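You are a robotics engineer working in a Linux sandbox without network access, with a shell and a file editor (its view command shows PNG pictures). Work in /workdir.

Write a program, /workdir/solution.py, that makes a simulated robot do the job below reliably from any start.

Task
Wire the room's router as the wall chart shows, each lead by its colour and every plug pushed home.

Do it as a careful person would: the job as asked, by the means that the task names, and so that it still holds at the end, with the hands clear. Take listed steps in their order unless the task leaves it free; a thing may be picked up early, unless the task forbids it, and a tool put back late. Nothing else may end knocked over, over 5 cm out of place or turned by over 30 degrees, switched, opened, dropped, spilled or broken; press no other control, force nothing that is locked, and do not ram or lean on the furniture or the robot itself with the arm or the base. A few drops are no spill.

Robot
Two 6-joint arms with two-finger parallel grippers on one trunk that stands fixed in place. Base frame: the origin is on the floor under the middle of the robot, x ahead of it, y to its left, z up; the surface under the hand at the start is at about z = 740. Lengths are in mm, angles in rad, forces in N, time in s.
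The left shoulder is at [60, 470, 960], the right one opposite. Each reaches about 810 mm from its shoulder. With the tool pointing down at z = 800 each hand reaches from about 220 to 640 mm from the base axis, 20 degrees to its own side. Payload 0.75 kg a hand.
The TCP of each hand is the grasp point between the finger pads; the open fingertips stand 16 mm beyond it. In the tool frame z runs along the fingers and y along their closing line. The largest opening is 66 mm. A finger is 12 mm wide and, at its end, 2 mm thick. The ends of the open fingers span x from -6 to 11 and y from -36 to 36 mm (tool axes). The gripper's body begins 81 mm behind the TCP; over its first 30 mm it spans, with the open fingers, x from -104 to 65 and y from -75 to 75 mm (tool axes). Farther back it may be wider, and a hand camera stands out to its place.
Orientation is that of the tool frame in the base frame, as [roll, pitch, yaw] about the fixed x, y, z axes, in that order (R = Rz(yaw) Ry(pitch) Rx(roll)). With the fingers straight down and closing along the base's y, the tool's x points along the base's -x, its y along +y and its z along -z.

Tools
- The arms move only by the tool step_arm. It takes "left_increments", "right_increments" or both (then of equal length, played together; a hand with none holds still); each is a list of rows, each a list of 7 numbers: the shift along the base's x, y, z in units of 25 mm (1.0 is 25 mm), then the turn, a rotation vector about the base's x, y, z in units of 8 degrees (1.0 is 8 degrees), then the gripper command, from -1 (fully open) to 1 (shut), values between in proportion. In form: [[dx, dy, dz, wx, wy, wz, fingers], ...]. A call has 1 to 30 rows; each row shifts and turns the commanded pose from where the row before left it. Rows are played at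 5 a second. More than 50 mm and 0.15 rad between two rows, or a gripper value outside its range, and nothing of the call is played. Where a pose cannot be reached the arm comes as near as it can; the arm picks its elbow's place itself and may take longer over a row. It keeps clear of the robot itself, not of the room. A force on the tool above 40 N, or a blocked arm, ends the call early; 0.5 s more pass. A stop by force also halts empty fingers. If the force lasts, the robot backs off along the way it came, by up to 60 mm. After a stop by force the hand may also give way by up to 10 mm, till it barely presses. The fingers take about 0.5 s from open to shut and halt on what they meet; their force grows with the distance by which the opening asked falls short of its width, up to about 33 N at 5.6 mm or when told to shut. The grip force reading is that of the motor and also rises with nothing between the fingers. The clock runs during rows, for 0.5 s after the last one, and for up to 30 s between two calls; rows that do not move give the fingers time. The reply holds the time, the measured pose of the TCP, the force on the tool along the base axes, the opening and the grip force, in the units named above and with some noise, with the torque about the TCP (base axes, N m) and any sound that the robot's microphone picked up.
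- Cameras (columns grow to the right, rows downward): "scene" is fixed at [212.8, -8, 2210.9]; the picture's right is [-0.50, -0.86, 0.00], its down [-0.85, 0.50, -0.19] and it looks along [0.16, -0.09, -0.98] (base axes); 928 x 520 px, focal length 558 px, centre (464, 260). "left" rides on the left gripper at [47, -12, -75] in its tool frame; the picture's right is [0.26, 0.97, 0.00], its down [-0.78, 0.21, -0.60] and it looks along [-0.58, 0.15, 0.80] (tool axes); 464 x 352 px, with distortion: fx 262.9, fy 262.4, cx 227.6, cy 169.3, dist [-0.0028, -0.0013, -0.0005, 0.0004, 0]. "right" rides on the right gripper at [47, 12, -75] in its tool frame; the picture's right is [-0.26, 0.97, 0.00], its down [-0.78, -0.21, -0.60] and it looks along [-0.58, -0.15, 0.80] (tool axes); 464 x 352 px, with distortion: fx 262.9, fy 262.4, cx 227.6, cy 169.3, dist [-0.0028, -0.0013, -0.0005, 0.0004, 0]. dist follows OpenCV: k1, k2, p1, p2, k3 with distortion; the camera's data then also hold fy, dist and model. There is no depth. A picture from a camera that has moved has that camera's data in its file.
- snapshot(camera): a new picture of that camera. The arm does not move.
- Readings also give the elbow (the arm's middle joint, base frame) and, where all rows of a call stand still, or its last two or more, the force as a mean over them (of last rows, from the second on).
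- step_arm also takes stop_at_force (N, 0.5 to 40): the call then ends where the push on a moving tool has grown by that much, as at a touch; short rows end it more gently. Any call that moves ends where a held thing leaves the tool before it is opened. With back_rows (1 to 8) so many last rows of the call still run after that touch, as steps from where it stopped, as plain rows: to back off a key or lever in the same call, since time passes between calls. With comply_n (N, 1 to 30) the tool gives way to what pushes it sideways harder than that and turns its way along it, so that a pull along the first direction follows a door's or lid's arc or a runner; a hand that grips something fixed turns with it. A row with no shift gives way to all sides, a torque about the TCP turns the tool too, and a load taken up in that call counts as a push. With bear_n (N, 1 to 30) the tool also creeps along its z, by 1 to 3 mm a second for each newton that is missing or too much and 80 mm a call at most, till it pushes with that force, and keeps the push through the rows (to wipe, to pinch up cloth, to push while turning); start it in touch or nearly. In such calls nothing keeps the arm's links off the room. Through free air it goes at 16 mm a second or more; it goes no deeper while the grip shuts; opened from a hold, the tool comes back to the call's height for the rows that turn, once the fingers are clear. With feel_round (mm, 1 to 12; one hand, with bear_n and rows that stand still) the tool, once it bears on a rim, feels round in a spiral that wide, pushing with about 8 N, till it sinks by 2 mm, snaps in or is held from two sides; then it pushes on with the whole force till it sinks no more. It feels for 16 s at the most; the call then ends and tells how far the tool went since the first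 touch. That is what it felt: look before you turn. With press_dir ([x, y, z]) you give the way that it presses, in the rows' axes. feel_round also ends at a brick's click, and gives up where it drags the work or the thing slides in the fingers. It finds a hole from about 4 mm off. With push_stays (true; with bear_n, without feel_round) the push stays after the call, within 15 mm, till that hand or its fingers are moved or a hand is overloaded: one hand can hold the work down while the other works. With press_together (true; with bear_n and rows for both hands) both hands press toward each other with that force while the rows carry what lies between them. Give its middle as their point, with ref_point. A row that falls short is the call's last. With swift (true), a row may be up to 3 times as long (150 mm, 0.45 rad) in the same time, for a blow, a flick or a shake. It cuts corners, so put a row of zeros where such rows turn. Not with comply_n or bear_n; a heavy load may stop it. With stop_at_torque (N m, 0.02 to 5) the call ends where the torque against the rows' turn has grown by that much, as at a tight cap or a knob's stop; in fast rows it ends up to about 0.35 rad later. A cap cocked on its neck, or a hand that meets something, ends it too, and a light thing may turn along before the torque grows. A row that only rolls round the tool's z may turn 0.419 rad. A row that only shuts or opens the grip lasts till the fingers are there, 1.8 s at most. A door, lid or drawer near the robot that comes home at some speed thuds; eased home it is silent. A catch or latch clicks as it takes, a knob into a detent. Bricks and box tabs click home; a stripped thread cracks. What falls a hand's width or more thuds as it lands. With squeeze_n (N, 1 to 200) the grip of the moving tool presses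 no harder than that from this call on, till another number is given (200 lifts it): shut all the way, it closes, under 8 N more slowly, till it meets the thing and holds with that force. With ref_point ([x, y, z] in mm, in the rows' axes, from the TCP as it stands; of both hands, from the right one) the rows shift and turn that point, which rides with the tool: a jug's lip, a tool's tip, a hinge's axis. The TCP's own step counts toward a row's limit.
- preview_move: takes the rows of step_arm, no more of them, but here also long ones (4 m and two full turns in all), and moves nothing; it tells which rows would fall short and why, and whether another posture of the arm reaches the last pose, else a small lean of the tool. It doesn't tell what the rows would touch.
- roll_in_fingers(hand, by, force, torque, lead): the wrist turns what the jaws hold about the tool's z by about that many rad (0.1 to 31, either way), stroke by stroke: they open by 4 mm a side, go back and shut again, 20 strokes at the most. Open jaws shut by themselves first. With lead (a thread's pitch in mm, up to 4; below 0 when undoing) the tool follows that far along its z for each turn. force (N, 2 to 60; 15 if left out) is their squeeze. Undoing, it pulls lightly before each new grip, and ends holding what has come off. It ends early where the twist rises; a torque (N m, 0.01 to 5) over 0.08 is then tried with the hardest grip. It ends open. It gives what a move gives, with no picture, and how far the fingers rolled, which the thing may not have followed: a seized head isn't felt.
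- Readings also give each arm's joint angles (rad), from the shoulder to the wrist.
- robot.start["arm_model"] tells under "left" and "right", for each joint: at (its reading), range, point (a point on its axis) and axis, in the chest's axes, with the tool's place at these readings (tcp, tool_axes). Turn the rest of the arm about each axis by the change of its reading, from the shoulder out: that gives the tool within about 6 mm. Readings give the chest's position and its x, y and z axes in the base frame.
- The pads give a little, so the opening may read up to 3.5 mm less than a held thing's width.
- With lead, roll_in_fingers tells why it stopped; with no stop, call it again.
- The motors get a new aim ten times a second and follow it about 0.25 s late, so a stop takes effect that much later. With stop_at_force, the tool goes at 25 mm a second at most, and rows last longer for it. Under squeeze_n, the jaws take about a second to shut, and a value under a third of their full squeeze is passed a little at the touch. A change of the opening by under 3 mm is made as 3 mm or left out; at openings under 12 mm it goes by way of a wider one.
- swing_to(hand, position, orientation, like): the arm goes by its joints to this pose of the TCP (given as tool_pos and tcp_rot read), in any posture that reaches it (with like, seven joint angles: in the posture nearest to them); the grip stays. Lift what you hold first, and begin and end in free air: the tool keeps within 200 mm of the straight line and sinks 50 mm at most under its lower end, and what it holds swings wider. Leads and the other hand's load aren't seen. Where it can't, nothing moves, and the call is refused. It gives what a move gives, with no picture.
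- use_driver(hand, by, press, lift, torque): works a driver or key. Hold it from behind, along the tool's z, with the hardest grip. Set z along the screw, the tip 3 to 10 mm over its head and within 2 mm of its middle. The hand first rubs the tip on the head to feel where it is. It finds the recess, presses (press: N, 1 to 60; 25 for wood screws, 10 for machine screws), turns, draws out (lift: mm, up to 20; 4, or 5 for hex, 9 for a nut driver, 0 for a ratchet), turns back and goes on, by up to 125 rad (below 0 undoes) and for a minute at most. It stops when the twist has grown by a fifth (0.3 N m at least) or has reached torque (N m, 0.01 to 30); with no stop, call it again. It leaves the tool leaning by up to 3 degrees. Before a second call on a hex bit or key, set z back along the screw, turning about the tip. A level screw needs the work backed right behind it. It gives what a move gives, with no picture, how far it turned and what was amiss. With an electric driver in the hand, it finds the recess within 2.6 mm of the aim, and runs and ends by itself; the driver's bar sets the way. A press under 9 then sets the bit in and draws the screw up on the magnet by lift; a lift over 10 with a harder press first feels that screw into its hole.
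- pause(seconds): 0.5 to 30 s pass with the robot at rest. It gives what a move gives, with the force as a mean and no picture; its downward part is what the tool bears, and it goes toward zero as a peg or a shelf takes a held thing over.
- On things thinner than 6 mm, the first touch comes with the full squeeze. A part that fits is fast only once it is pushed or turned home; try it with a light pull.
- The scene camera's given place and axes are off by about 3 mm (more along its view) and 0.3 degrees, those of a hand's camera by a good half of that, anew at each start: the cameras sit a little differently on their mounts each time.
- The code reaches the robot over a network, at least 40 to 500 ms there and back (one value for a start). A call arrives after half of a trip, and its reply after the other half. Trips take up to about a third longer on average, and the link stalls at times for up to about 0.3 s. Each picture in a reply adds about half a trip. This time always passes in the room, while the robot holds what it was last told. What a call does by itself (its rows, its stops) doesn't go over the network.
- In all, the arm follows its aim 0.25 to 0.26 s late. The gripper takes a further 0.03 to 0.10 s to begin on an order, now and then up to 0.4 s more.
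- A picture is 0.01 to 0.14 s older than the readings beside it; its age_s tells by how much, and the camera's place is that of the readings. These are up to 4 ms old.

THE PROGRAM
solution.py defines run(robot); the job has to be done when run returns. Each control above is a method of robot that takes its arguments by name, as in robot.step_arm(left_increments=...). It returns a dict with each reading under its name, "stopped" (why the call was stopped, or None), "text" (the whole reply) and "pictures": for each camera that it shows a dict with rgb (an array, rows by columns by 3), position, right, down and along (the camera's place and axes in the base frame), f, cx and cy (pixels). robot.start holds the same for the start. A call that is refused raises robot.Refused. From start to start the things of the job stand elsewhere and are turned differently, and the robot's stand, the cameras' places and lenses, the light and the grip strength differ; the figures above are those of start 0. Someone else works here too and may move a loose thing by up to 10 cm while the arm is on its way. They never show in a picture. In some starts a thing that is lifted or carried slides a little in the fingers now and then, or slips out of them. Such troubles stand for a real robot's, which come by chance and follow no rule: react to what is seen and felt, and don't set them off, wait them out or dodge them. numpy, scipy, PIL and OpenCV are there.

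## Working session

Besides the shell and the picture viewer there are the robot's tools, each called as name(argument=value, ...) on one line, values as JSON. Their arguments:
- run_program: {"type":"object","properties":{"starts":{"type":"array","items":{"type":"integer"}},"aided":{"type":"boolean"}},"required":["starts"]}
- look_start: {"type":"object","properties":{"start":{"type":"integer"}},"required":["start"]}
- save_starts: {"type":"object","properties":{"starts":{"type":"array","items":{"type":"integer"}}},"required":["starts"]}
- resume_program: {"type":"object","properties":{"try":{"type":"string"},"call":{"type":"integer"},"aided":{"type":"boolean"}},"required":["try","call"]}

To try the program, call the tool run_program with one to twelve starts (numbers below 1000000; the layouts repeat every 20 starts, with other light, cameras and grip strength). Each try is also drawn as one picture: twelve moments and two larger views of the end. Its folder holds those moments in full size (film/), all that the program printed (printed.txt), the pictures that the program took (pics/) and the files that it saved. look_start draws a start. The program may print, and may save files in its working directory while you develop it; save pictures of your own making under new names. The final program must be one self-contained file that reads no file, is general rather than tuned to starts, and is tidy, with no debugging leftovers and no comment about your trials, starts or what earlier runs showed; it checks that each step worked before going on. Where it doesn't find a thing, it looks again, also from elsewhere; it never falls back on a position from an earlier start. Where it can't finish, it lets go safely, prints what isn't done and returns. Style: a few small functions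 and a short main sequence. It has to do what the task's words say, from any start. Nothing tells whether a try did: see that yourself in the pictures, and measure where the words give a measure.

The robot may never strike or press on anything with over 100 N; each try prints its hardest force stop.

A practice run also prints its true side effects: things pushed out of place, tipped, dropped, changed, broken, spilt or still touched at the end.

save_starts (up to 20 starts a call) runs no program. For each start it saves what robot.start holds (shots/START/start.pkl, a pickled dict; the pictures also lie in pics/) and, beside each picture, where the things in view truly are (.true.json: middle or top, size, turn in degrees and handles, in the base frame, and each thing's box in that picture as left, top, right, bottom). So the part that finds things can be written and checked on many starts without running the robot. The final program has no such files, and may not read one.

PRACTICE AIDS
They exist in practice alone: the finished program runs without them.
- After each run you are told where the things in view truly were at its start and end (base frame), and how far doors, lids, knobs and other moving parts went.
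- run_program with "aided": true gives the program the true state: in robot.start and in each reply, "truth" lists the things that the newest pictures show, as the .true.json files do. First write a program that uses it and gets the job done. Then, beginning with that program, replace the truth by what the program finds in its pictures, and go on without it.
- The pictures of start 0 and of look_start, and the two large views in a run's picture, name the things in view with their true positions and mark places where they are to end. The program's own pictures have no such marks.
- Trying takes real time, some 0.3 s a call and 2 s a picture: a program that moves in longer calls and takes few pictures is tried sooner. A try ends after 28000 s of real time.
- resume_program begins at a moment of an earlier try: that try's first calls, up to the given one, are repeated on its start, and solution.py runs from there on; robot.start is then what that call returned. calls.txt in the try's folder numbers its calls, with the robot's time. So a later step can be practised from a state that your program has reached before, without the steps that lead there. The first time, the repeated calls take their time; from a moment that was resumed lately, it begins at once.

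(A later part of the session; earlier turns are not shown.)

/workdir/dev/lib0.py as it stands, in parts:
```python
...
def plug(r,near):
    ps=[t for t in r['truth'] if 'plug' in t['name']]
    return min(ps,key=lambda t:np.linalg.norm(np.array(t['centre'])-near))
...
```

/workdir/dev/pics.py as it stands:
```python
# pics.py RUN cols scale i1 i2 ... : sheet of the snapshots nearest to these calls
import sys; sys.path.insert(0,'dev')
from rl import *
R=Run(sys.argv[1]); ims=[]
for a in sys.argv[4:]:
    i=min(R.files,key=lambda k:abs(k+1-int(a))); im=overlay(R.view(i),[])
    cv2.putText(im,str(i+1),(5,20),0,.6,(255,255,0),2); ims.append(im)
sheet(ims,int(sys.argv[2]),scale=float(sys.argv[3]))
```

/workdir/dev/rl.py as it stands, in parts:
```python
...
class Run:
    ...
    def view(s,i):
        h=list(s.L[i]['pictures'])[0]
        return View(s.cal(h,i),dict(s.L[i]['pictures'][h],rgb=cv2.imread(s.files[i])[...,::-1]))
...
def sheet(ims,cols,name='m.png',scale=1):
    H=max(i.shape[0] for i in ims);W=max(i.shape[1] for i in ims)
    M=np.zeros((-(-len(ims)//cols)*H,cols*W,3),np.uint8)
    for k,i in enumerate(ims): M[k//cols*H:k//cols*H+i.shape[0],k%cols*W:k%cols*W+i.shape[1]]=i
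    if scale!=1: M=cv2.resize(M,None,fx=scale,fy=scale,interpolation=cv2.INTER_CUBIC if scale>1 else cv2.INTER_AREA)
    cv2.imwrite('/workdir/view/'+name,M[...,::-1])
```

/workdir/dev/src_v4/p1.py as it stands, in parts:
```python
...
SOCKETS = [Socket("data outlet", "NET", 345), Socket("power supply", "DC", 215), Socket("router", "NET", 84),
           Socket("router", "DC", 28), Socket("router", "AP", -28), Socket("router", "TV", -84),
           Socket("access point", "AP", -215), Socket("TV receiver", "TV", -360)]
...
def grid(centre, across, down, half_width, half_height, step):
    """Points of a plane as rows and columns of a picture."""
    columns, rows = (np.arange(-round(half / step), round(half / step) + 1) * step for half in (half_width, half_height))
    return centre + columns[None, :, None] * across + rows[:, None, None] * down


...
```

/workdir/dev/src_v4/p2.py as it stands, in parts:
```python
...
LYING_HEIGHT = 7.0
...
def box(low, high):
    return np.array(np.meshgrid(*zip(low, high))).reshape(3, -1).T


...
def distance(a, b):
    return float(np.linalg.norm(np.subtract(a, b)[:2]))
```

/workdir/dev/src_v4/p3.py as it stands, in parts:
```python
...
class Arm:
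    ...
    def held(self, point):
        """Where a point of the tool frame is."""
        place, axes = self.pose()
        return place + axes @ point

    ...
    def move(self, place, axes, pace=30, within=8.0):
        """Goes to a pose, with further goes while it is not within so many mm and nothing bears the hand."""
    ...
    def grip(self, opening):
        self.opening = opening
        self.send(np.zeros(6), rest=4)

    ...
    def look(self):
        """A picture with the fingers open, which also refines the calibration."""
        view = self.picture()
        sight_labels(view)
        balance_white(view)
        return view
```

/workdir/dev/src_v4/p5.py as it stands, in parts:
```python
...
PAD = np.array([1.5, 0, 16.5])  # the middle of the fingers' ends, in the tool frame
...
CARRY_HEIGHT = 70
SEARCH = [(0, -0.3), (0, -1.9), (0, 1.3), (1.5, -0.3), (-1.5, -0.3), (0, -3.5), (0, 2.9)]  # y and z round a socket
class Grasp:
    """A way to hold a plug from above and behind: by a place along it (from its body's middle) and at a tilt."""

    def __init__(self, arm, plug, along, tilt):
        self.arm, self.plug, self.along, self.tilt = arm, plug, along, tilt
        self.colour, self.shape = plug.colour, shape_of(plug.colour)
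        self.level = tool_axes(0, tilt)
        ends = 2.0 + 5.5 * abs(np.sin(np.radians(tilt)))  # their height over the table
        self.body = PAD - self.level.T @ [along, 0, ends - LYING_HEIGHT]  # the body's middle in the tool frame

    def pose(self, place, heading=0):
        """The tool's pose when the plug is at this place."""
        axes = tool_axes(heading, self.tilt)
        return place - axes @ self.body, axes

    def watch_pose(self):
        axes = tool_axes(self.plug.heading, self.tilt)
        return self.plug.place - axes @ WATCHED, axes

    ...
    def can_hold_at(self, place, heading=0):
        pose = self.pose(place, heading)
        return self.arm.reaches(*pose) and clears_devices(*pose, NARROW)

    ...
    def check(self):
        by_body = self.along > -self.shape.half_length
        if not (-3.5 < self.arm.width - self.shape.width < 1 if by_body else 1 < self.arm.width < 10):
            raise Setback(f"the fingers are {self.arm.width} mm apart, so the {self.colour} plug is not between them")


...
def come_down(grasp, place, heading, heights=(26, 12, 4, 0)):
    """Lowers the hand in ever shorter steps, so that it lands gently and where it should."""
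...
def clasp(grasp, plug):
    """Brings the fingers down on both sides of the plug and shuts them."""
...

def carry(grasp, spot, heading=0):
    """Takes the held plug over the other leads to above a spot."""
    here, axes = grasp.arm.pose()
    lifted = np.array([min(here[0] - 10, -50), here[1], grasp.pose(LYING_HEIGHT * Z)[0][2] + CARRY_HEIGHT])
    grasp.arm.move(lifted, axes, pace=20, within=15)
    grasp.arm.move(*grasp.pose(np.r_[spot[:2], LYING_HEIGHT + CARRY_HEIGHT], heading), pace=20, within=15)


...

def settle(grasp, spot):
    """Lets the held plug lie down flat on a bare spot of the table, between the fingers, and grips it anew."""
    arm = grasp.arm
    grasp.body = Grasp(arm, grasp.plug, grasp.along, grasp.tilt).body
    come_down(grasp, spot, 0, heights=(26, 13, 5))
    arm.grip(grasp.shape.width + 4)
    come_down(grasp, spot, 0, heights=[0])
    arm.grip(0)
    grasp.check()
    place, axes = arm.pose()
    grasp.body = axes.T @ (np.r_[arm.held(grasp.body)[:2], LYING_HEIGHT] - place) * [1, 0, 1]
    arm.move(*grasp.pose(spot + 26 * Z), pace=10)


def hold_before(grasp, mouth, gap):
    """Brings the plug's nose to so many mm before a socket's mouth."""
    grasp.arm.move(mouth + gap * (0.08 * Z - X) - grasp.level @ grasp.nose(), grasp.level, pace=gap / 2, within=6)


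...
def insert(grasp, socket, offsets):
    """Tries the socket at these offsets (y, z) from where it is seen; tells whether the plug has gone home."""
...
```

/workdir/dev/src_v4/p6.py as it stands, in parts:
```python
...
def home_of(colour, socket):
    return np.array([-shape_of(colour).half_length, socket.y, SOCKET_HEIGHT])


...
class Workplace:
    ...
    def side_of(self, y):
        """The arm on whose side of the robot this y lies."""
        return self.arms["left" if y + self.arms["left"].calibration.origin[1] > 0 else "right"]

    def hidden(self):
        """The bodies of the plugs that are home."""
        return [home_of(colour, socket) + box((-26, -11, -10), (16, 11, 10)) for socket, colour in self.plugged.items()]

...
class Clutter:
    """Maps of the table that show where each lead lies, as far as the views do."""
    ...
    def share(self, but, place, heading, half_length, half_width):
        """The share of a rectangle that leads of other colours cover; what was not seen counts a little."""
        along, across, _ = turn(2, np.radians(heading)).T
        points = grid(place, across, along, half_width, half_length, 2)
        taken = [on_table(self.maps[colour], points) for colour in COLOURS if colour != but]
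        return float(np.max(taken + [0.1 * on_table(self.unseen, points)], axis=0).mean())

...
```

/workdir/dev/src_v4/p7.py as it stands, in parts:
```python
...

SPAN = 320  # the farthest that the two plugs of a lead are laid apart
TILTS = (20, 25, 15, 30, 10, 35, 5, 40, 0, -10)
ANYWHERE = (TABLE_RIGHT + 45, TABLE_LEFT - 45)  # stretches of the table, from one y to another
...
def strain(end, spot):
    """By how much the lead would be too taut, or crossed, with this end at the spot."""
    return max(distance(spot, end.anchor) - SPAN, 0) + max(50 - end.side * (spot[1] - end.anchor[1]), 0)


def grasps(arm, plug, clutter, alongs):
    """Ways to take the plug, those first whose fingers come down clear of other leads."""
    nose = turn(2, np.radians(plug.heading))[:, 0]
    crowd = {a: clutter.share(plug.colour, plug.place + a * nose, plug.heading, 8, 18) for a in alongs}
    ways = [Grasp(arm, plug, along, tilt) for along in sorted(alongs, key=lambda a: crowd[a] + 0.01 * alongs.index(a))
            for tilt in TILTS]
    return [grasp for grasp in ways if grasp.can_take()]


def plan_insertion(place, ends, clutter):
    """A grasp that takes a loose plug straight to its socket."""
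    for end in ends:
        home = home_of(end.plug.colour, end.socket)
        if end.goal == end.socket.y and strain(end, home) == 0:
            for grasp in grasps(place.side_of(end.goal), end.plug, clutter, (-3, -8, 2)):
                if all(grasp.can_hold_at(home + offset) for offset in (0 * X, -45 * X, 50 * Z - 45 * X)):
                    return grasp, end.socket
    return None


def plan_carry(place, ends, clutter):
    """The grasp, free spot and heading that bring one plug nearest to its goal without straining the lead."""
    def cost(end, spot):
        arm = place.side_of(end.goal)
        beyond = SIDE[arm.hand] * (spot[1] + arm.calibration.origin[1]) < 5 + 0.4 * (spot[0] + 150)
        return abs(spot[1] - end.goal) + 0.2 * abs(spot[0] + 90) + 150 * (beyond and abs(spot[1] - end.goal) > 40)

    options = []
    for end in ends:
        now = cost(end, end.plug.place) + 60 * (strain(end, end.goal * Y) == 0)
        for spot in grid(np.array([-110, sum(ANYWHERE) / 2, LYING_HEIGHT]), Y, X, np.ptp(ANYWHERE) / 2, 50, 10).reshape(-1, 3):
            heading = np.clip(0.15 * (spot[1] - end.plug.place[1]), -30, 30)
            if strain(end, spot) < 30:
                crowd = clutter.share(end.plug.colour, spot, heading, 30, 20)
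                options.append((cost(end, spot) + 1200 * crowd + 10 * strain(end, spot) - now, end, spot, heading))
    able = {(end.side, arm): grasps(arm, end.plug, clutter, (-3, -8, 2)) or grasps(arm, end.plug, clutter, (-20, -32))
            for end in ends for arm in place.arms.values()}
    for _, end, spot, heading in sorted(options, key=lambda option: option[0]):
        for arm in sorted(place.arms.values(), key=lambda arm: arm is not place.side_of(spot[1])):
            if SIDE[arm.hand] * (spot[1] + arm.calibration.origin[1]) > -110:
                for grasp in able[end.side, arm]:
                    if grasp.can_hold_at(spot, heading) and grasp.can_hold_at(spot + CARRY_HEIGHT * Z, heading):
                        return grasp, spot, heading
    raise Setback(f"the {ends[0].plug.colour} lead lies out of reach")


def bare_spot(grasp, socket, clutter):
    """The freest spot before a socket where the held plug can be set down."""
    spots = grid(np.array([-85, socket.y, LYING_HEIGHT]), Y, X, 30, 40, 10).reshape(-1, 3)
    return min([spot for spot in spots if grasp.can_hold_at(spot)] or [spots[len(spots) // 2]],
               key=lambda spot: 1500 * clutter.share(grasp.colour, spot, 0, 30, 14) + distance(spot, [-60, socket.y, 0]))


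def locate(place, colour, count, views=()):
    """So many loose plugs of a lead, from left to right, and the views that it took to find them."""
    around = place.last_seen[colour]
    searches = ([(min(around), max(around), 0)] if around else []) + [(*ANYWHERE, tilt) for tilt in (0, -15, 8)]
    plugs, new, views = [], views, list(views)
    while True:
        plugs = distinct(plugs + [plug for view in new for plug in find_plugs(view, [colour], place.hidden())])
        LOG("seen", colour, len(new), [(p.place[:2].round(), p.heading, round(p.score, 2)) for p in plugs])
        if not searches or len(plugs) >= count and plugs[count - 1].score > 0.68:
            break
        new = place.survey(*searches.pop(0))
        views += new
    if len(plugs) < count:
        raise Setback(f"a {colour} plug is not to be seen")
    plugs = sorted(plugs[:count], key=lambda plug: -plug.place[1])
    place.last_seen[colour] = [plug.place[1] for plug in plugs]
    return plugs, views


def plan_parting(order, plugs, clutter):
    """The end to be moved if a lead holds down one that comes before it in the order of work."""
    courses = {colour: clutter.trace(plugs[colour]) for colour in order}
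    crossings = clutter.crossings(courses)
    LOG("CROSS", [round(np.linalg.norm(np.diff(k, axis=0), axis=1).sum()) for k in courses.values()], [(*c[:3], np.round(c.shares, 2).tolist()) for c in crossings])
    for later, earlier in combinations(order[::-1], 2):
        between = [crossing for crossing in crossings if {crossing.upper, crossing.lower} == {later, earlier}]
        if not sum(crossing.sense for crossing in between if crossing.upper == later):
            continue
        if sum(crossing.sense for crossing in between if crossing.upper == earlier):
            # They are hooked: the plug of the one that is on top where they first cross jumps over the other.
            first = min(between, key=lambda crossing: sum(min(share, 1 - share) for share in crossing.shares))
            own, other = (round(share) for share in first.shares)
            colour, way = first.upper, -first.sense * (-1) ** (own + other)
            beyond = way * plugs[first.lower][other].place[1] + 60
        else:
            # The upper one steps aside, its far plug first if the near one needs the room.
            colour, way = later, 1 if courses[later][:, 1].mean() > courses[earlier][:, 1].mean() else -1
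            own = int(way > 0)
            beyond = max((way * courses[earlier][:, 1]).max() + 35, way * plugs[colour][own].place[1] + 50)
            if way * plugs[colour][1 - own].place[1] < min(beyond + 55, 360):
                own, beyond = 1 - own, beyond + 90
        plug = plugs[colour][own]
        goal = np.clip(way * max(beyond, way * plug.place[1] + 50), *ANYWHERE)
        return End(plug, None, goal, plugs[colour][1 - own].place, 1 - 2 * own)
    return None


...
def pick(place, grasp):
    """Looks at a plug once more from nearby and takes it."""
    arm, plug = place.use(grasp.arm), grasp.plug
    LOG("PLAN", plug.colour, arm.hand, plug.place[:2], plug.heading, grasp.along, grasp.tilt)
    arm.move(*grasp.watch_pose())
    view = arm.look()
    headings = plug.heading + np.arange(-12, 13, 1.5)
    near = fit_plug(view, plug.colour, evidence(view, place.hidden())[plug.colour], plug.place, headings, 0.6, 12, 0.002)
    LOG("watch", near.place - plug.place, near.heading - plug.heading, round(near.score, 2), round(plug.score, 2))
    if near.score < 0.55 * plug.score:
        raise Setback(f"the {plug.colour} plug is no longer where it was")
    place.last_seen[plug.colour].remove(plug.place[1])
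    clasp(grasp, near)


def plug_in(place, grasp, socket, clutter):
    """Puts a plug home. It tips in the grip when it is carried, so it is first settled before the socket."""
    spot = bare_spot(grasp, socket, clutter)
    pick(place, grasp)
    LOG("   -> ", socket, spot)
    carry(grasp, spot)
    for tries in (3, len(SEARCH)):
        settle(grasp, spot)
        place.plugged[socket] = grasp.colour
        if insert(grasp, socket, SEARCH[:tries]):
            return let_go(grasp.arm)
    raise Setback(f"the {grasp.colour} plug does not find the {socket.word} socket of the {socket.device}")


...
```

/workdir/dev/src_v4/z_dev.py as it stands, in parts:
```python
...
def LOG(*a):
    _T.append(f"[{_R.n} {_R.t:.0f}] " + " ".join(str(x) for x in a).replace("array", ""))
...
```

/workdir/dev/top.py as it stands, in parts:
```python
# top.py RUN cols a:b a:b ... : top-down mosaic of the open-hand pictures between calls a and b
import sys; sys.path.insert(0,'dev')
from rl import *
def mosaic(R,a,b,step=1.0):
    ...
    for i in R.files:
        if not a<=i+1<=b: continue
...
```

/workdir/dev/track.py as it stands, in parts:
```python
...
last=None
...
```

```bash
cd /workdir; cat > dev/c1.py <<'P'
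import sys; sys.path.insert(0,'dev')
from rl import *
def views(R,a,b):
    out=[]
    for i in R.files:
        if not a<=i+1<=b: continue
        h=list(R.L[i]['pictures'])[0]; j=i
        while R.L[j]['call'][0]!='step_arm': j-=1
        if R.L[j][h+'_width']>=60: out.append(R.view(i))
    return out
def show(C):
    m=C.maps; im=np.dstack([m['yellow']+m['black'],m['green']+m['yellow']+m['black'],m['blue']+m['black']])*255+C.unseen[...,None]*50
    return cv2.resize(np.clip(im,0,255).astype(np.uint8)[::-1,::-1],None,fx=1.6,fy=1.6)
if __name__=='__main__':
    ims=[]
    for s in sys.argv[1:]:
        r,a,b=s.split(':'); R=Run(r)
        hid=[home_of('blue',s)+box((-26,-11,-10),(16,11,10)) for s in SOCKETS[1:4]]
        ims.append(show(Clutter(views(R,int(a),int(b)),hid)))
    sheet(ims,2)
P
python dev/c1.py 019_start34:457:470 019_start34:491:503 019_start34:514:528 018_start27:672:685 018_start37:530:543 018_start37:555:572
```

```text
(no output)
```

View /workdir/view/m.png

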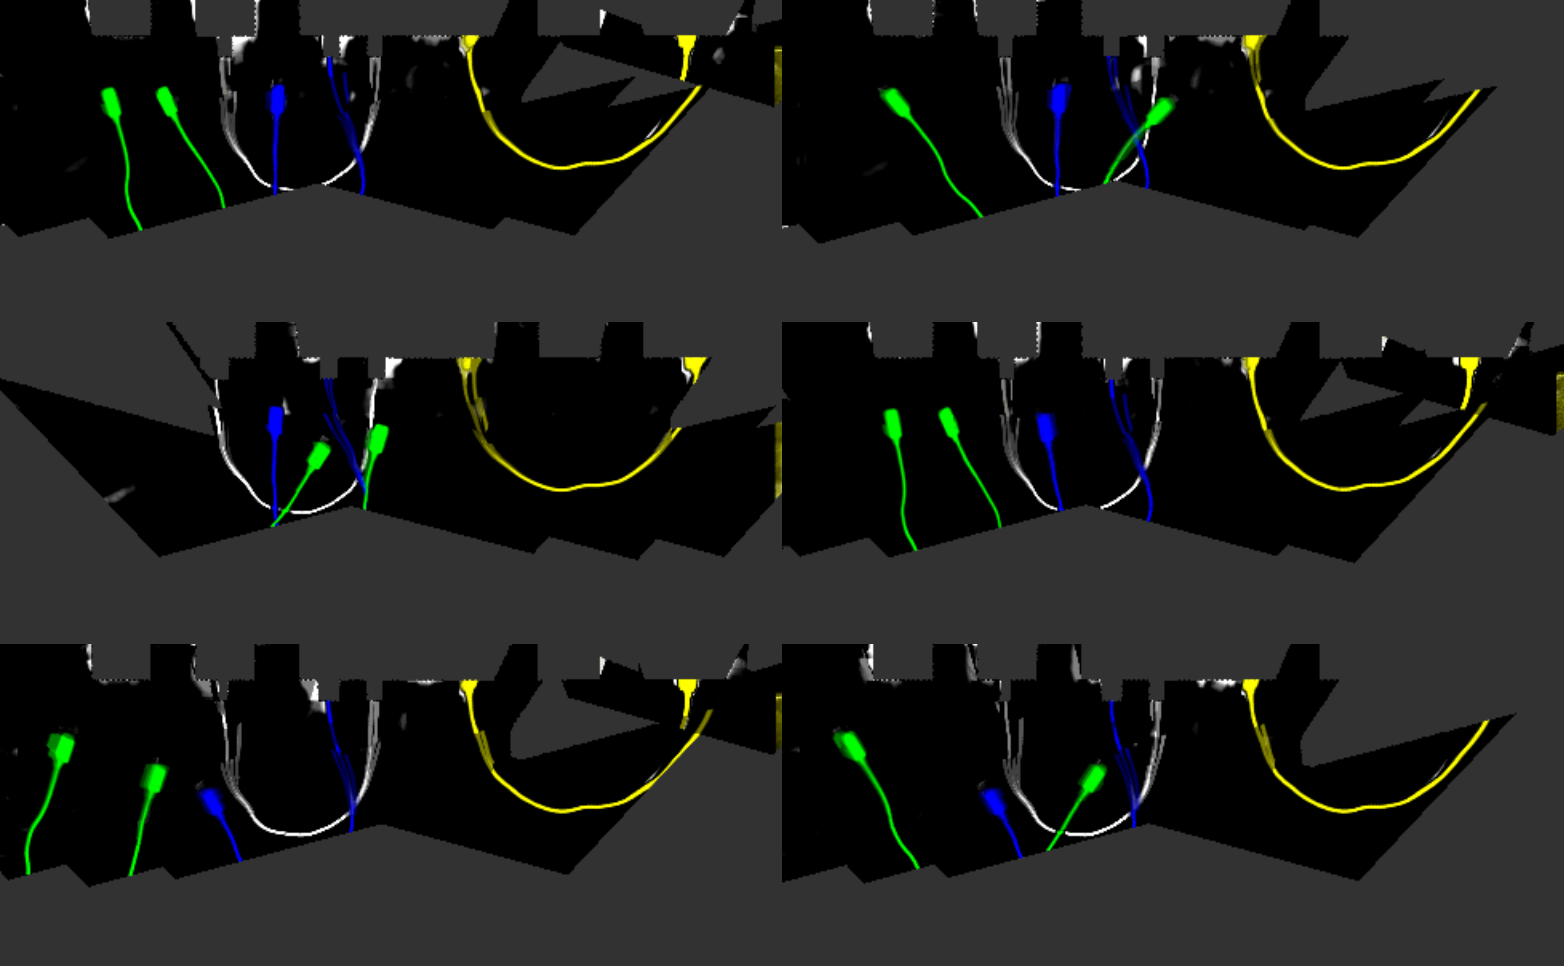

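```bash
cd /workdir; python dev/track.py 018_start27 95 350 black | cut -c1-120 | head -30; grep -E 'seen black' runs/018_start27/log.txt | sed -n 3,14p | cut -c1-200; python dev/track.py 019_start22 100 135 green; grep -E '^\[(10[0-9]|11[0-9]) ' runs/019_start22/log.txt | cut -c1-150; python dev/top.py 018_start27 2 105:131 175:200 260:336; cp view/m.png view/m2.png; python dev/pics.py 019_start22 2 1.3 100 105
```

```text
96 step l [420. 119. 747.] t90 h11 | [455. -67. 747.] t90 h-10 28.1 [-2.6, 3.4, 1.8]
98 step l [420. 118. 747.] t90 h11 | [455. -67. 747.] t90 h-10 12.5 [-1.6, 2.1, 0.9]
99 step l [410. 117. 817.] t90 h11 | [454. -68. 747.] t90 h-10 12.5 [2.9, -3.5, -3.8]
100 step l [437.  23. 814.] t89 h-13 | [454. -68. 747.] t90 h-10 12.5 [-3.7, 5.9, -0.5]
101 step l [427.  27. 770.] t90 h-14 | [455. -67. 747.] t90 h-10 12.5 [0.8, -1.6, 1.2]
102 step l [430.  23. 757.] t90 h-14 | [455. -67. 747.] t90 h-10 12.5 [-2.8, 4.7, 1.9]
103 step l [433.  24. 749.] t90 h-14 | [454. -67. 747.] t90 h-10 12.5 [-3.5, 6.2, 2.2]
104 step l [436.  24. 747.] t90 h-14 | [454. -67. 747.] t90 h-10 12.5 [-2.7, 4.3, 2.9]
105 step l [437.  24. 749.] t81 h-15 | [454. -67. 747.] t90 h-10 27.7 [-3.4, 5.2, 1.7]
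170 step l [438.  24. 750.] t80 h-16 | [454. -67. 747.] t90 h-10 14.8 [-1.0, 0.9, 1.2]
171 step l [412.  28. 769.] t35 h-48 | [454. -71. 747.] t90 h-8 14.8 [0.9, -1.0, -4.3]
172 step l [505. 190. 760.] t37 h-50 | [439. -32. 747.] t90 h-67 14.8 [2.8, -2.3, -2.4]
173 step l [540. 195. 751.] t72 h-17 | [442. -31. 747.] t90 h-66 14.8 [-1.1, 0.2, 0.9]
174 step l [547. 194. 750.] t80 h-11 | [443. -30. 747.] t90 h-66 14.8 [-3.4, 2.9, 2.1]
175 step l [549. 194. 749.] t84 h-8 | [443. -30. 747.] t90 h-66 14.8 [-1.2, 1.6, 1.0]
176 step l [552. 194. 748.] t86 h-8 | [444. -30. 747.] t90 h-65 14.8 [-4.0, 4.1, 2.3]
177 step l [552. 194. 748.] t87 h-8 | [444. -30. 747.] t90 h-65 28.1 [-0.5, 0.8, 0.0]
343 step l [552. 195. 748.] t87 h-10 | [444. -30. 747.] t90 h-65 2.7 [-2.5, 2.3, 1.4]
344 step l [514. 197. 813.] t75 h-13 | [442. -31. 747.] t90 h-64 2.7 [4.7, -3.5, -2.8]
345 step l [437. 127. 813.] t75 h-16 | [439. -29. 747.] t90 h-43 2.7 [1.3, -1.8, -3.3]
346 step l [427. 125. 768.] t74 h-12 | [439. -26. 747.] t90 h-29 2.7 [0.5, 0.4, 2.2]
347 step l [432. 121. 755.] t75 h-12 | [439. -25. 747.] t90 h-26 2.7 [-3.7, 3.5, 2.9]
348 step l [437. 121. 750.] t79 h-11 | [439. -25. 747.] t90 h-25 2.7 [-2.4, 1.7, 2.7]
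349 step l [437. 122. 748.] t86 h-12 | [439. -25. 747.] t90 h-25 2.7 [-2.1, 2.6, 2.2]
350 step l [437. 122. 747.] t90 h-12 | [439. -25. 747.] t90 h-25 28.5 [-4.3, 3.6, 1.3]
[131 250] seen black 11 [(([-70.,  -2.]), -10, 0.92), (([-86.,  88.]), -14, 0.88), (([-125.,    2.]), -10, 0.68), (([-112.,   94.]), -20, 0.66), (([-144.,  108.]), 156, 0.57), (([-213.,  122.]), 8, 0.
[201 386] seen black 8 [(([-81.,  35.]), -64, 0.85), (([ 26., 260.]), -8, 0.63), (([-151.,  140.]), -44, 0.59), (([-117.,  102.]), -40, 0.56)]
[207 406] seen black 2 [(([-81.,  35.]), -64, 0.85), (([ 26., 260.]), -8, 0.63), (([-91.,  56.]), -60, 0.6), (([-151.,  140.]), -44, 0.59), (([-117.,  102.]), -40, 0.56), (([-175.,  239.]), -112, 0.51
[223 428] seen black 8 [(([-81.,  35.]), -64, 0.85), (([ 26., 260.]), -8, 0.63), (([-91.,  56.]), -60, 0.6), (([-151.,  140.]), -44, 0.59), (([-146.,  275.]), -154, 0.57), (([-117.,  102.]), -40, 0.56
[240 459] seen black 8 [(([-81.,  35.]), -66, 0.86), (([ 26., 260.]), -8, 0.63), (([-149.,  139.]), -42, 0.6), (([-91.,  56.]), -60, 0.6), (([-146.,  275.]), -154, 0.57), (([-118.,  103.]), -40, 0.56)
[258 492] seen black 8 [(([-81.,  36.]), -64, 0.9), (([-50., 275.]), 164, 0.64), (([ 26., 260.]), -8, 0.63), (([-149.,  139.]), -42, 0.6), (([-91.,  56.]), -60, 0.6), (([-146.,  276.]), -154, 0.58), (
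[275 540] seen black 8 [(([-81.,  35.]), -64, 0.82), (([ 26., 260.]), -8, 0.65), (([-152.,  141.]), -44, 0.57), (([-122.,   94.]), 136, 0.55), (([-109.,  281.]), 2, 0.52)]
[285 565] seen black 4 [(([-81.,  35.]), -66, 0.87), (([ 26., 260.]), -8, 0.65), (([-152.,  141.]), -44, 0.57), (([-122.,   94.]), 136, 0.55), (([-109.,  281.]), 2, 0.52), (([-137.,  119.]), 138, 0.52
[301 593] seen black 8 [(([-81.,  35.]), -66, 0.87), (([ 26., 260.]), -8, 0.65), (([-152.,  141.]), -44, 0.57), (([-122.,   94.]), 136, 0.55), (([-118.,  281.]), 14, 0.55), (([-145.,  276.]), -156, 0.
[318 625] seen black 8 [(([-81.,  35.]), -66, 0.87), (([ 26., 260.]), -8, 0.65), (([-152.,  141.]), -44, 0.57), (([-123.,   94.]), 136, 0.56), (([-118.,  281.]), 14, 0.55), (([-145.,  276.]), -156, 0.
[336 657] seen black 8 [(([-81.,  36.]), -66, 0.9), (([ 26., 260.]), -8, 0.65), (([-49., 275.]), 164, 0.61), (([-147.,  275.]), -154, 0.59), (([-152.,  141.]), -44, 0.57), (([-123.,   94.]), 136, 0.56
[369 738] seen black 8 [(([-87., 187.]), -12, 0.88), (([-85.,  40.]), -24, 0.87), (([-262.,  123.]), 124, 0.53), (([-127.,  352.]), 16, 0.52)]
101 step l [437. 293. 747.] t90 h14 | [384.  82. 747.] t89 h-16 65.9 [4.3, -5.0, -1.0]
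111 step l [436. 293. 747.] t90 h14 | [406.  78. 753.] t94 h-12 4.9 [-1.9, 3.8, 1.7]
112 step l [436. 293. 747.] t90 h14 | [407.  79. 753.] t94 h-11 4.9 [-1.0, 1.4, -0.4]
113 step l [436. 293. 747.] t90 h14 | [407.  80. 753.] t94 h-11 4.9 [-0.3, -1.0, -1.0]
114 step l [436. 293. 747.] t90 h14 | [406.  78. 755.] t94 h-12 4.9 [2.5, -3.0, -3.7]
115 step l [436. 293. 747.] t90 h14 | [406.  75. 749.] t87 h-23 27.9 [2.9, -4.3, -1.8]
[104 171] seen green 3 [(([-89., 357.]), 14, 0.9), (([-142.,  148.]), -16, 0.86)]
[104 171] PLAN green left [-142.  148.] -16 -8 20
[106 176] watch [ 0.2 -0.5  0. ] 0.0 0.87 0.86
[107 178]    down 26 [ 1.2 -1.3  1.9] [-3.1  3.   1.7]
[108 180]    down 12 [0.7 0.2 1.8] [-2.1  4.3  2.7]
[109 181]    down 4 [ 0.3 -0.2  0.6] [-2.   3.6  1.7]
[110 182]    down 0 [-2. -1.  1.] [-3.2  4.4  0.8]
[111 184] PRINT the fingers are 4.9 mm apart, so the green plug is not between them
[117 192] seen green 0 []
```

View /workdir/view/m2.png

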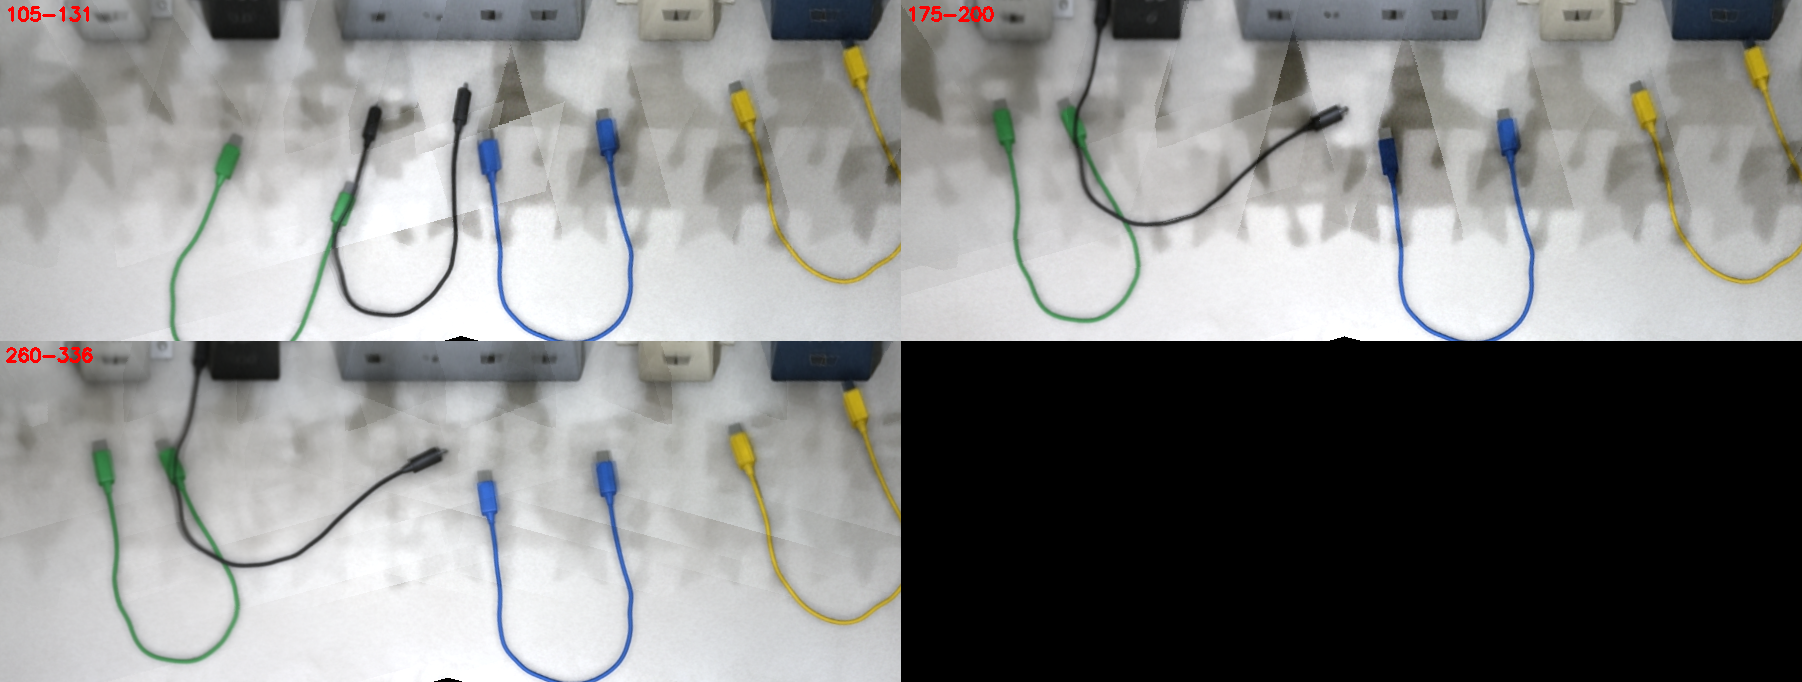

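View /workdir/view/m.png

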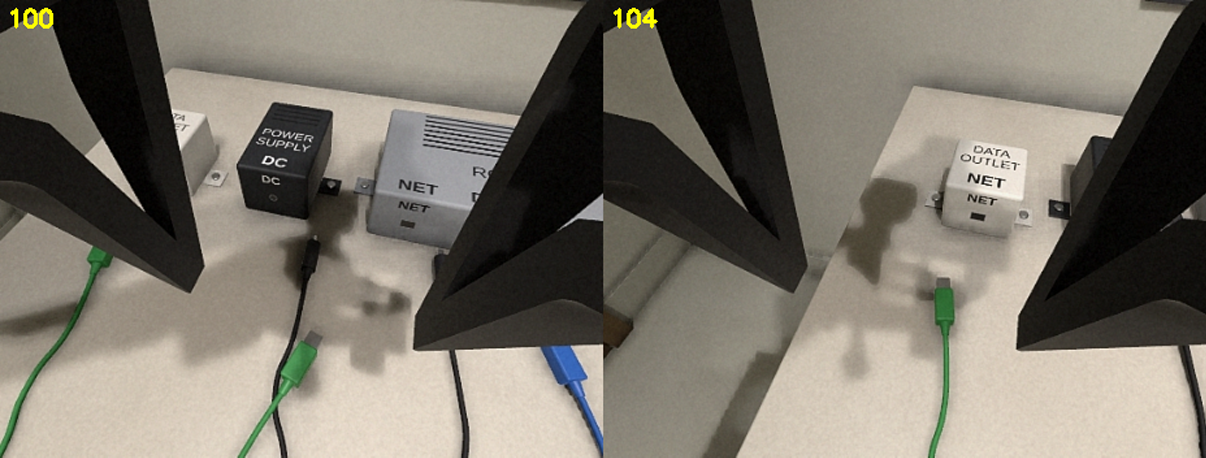

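```bash
cd /workdir; python - <<'P'
import re
def sub(f,a,b):
    s=open(f).read(); assert s.count(a)==1,(f,a,s.count(a)); open(f,'w').write(s.replace(a,b))
f='src/p5.py'
sub(f,'''    """A way to hold a plug from above and behind: by a place along it (from its body's middle) and at a tilt."""

    def __init__(self, arm, plug, along, tilt):''','''    """A way to hold a plug from above and behind: by a place along it (from its body's middle) and at a tilt.

    A high grasp keeps the fingertips above any cable that lies on the table beside the plug.
    """

    def __init__(self, arm, plug, along, tilt, high=False):''')
sub(f,"ends = 2.0 + 5.5 * abs(np.sin(np.radians(tilt)))  # their height over the table","ends = (5.5 if high else 2.0) + 5.5 * abs(np.sin(np.radians(tilt)))  # their height over the table")
sub(f,'''    def watch_pose(self):''','''    def renewed(self, along=-2):
        """The usual grasp of the same plug at the same tilt."""
        return Grasp(self.arm, self.plug, along, self.tilt)

    def watch_pose(self):''')
sub(f,'''def carry(grasp, spot, heading=0):
    """Takes the held plug over the other leads to above a spot."""
    here, axes = grasp.arm.pose()
    lifted = np.array([min(here[0] - 10, -50), here[1], grasp.pose(LYING_HEIGHT * Z)[0][2] + CARRY_HEIGHT])
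    grasp.arm.move(lifted, axes, pace=20, within=15)
    grasp.arm.move(*grasp.pose(np.r_[spot[:2], LYING_HEIGHT + CARRY_HEIGHT], heading), pace=20, within=15)
''','''def carry(grasp, spot, heading):
    """Takes the held plug over the other leads to above a spot."""
    here, axes = grasp.arm.pose()
    lifted = np.array([min(here[0] - 10, -50), here[1], grasp.pose(LYING_HEIGHT * Z)[0][2] + CARRY_HEIGHT])
    for pose in (lifted, axes), grasp.pose(spot + CARRY_HEIGHT * Z, heading):
        grasp.arm.move(*pose, pace=20, within=15)
        grasp.check()
''')
s=open(f).read(); a=s.index('def settle'); b=s.index('def hold_before')
s=s[:a]+'''def settle(grasp, spot, heading):
    """Lets the held plug lie down flat on a bare spot of the table, between the fingers, and grasps it anew."""
    arm, fresh = grasp.arm, grasp.renewed()
    come_down(grasp.renewed((grasp.level @ (PAD - grasp.body))[0]), spot, heading, heights=(26, 13, 5))
    arm.grip(grasp.shape.width + 4)
    come_down(fresh, spot, heading, heights=[0])
    arm.grip(0)
    fresh.check()
    place, axes = arm.pose()
    fresh.body = axes.T @ (np.r_[arm.held(fresh.body)[:2], LYING_HEIGHT] - place) * [1, 0, 1]
    arm.move(*fresh.pose(spot + 26 * Z, heading), pace=10)
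    return fresh


'''+s[b:]
open(f,'w').write(s)

f='src/p7.py'
sub(f,'''SPAN = 320  # the farthest that the two plugs of a lead are laid apart''','''SPAN = 320  # so far apart the two plugs of a lead lie at ease''')
sub(f,'''    """By how much the lead would be too taut, or crossed, with this end at the spot."""
    return max(distance(spot, end.anchor) - SPAN, 0) + max(50 - end.side * (spot[1] - end.anchor[1]), 0)
''','''    """How badly the lead would be stretched, or crossed, with this end at the spot; 100 is too much."""
    return 1.6 * max(distance(spot, end.anchor) - SPAN, 0) + 4 * max(50 - end.side * (spot[1] - end.anchor[1]), 0)
''')
sub(f,'''    ways = [Grasp(arm, plug, along, tilt) for along in sorted(alongs, key=lambda a: crowd[a] + 0.01 * alongs.index(a))
            for tilt in TILTS]
''','''    high = min(alongs) > -14 and clutter.share(plug.colour, plug.place, plug.heading, 18, 18) > 0.025
    ways = [Grasp(arm, plug, along, tilt, high)
            for along in sorted(alongs, key=lambda a: crowd[a] + 0.02 * alongs.index(a)) for tilt in TILTS]
''')
sub(f,'''    """A grasp that takes a loose plug straight to its socket."""''','''    """A grasp that takes a loose plug straight to its socket, and that end of the lead."""''')
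sub(f,'''            for grasp in grasps(place.side_of(end.goal), end.plug, clutter, (-3, -8, 2)):
                if all(grasp.can_hold_at(home + offset) for offset in (0 * X, -45 * X, 50 * Z - 45 * X)):
                    return grasp, end.socket''','''            for grasp in grasps(place.side_of(end.goal), end.plug, clutter, BY_BODY):
                if all(grasp.renewed().can_hold_at(home + offset) for offset in (0 * X, -45 * X, 50 * Z - 45 * X)):
                    return grasp, end''')
sub(f,'''TILTS = (''','''BY_BODY, BY_CABLE = (-3, 2, -8), (-20, -32)  # places along a plug
TILTS = (''')
sub(f,'''            if strain(end, spot) < 30:
                crowd = clutter.share(end.plug.colour, spot, heading, 30, 20)
                options.append((cost(end, spot) + 1200 * crowd + 10 * strain(end, spot) - now, end, spot, heading))
    able = {(end.side, arm): grasps(arm, end.plug, clutter, (-3, -8, 2)) or grasps(arm, end.plug, clutter, (-20, -32))
''','''            if strain(end, spot) < 100:
                gain = now - cost(end, spot)
                crowd = clutter.share(end.plug.colour, spot, heading, 30, 22)
                options.append((1800 * crowd + strain(end, spot) - gain + 300 * (gain < 20), end, spot, heading))
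    able = {(end.side, arm): grasps(arm, end.plug, clutter, BY_BODY) or grasps(arm, end.plug, clutter, BY_CABLE)
''')
s=open(f).read(); a=s.index('def bare_spot'); b=s.index('def locate')
s=s[:a]+'''def bare_spot(grasp, end, clutter):
    """The freest spot before a socket where the held plug can be set down, and the heading that its cable favours."""
    heading = end.side * np.clip(0.25 * (abs(end.goal - end.anchor[1]) - 140), 0, 30)
    spots = grid(np.array([-85, end.goal, LYING_HEIGHT]), Y, X, 30, 40, 10).reshape(-1, 3)
    spots = [spot for spot in spots if grasp.can_hold_at(spot, heading)] or [spots[len(spots) // 2]]
    return min(spots, key=lambda spot: distance(spot, [-60, end.goal, 0])
               + 1500 * clutter.share(grasp.colour, spot, heading, 30, 14)), heading


'''+s[b:]
open(f,'w').write(s)
sub(f,'''def plug_in(place, grasp, socket, clutter):''','''def plug_in(place, grasp, end, clutter):''')
sub(f,'''    spot = bare_spot(grasp, socket, clutter)
    pick(place, grasp)
    LOG("   -> ", socket, spot)
    carry(grasp, spot)
    for tries in (3, len(SEARCH)):
        settle(grasp, spot)
''','''    socket, (spot, heading) = end.socket, bare_spot(grasp, end, clutter)
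    pick(place, grasp)
    LOG("   -> ", socket, spot, round(heading))
    carry(grasp, spot, heading)
    for tries in (3, len(SEARCH)):
        grasp = settle(grasp, spot, heading)
''')
sub(f,'''        if not sum(crossing.sense for crossing in between if crossing.upper == later):
            continue
''','''        gap = min(np.linalg.norm(courses[later] - plug.place, axis=1).min() for plug in plugs[earlier])
        if not (sum(crossing.sense for crossing in between if crossing.upper == later) if between else gap < 14):
            continue
''')
sub(f,"(way * courses[earlier][:, 1]).max() + 35,","(way * courses[earlier][:, 1]).max() + 50,")
sub(f,'''    LOG("PLAN", plug.colour, arm.hand, plug.place[:2], plug.heading, grasp.along, grasp.tilt)''','''    LOG("PLAN", plug.colour, arm.hand, plug.place[:2], plug.heading, grasp.along, grasp.tilt, grasp.body)''')
P
grep -n "last_seen" src/*.py
```

```text
src/p6.py:72:        self.last_seen = {colour: [] for colour in COLOURS}  # the y of each loose plug
src/p7.py:76:    around = place.last_seen[colour]
src/p7.py:89:    place.last_seen[colour] = [plug.place[1] for plug in plugs]
src/p7.py:149:    place.last_seen[plug.colour].remove(plug.place[1])
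src/p7.py:196:    place.last_seen[grasp.colour].append(spot[1])
src/p7.py:228:    wanted = [np.clip(end.goal, end.anchor[1] - SPAN, end.anchor[1] + SPAN) for end in ends] + place.last_seen[colour]
```

```bash
cd /workdir; python - <<'P'
def sub(f,a,b):
    s=open(f).read(); assert s.count(a)==1,(f,a,s.count(a)); open(f,'w').write(s.replace(a,b))
sub('src/p6.py','''  # the y of each loose plug
''','''  # the y of each loose plug
        self.missed = []  # the sightings of plugs that could not be taken
''')
sub('src/p6.py','''    def hidden(self):''','''    def belief(self, plug):
        """The score of a sighting, less some if it points away from the devices or was reached for in vain."""
        misses = sum(other.colour == plug.colour and distance(other.place, plug.place) < 15 for other in self.missed)
        return plug.score - 0.06 * (misses + (abs(plug.heading) > 100))

    def hidden(self):''')
f='src/p7.py'
sub(f,'''    plugs = sorted(plugs[:count], key=lambda plug: -plug.place[1])''','''    plugs = sorted(sorted(plugs, key=place.belief)[-count:], key=lambda plug: -plug.place[1])''')
sub(f,'''    arm.move(*grasp.watch_pose())
    view = arm.look()
    headings''','''    place.missed.append(plug)
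    arm.move(*grasp.watch_pose())
    view = arm.look()
    headings''')
sub(f,'''    clasp(grasp, near)
''','''    clasp(grasp, near)
    place.missed.pop()
''')
P
sh dev/build.sh
```

```text
(no output)
```

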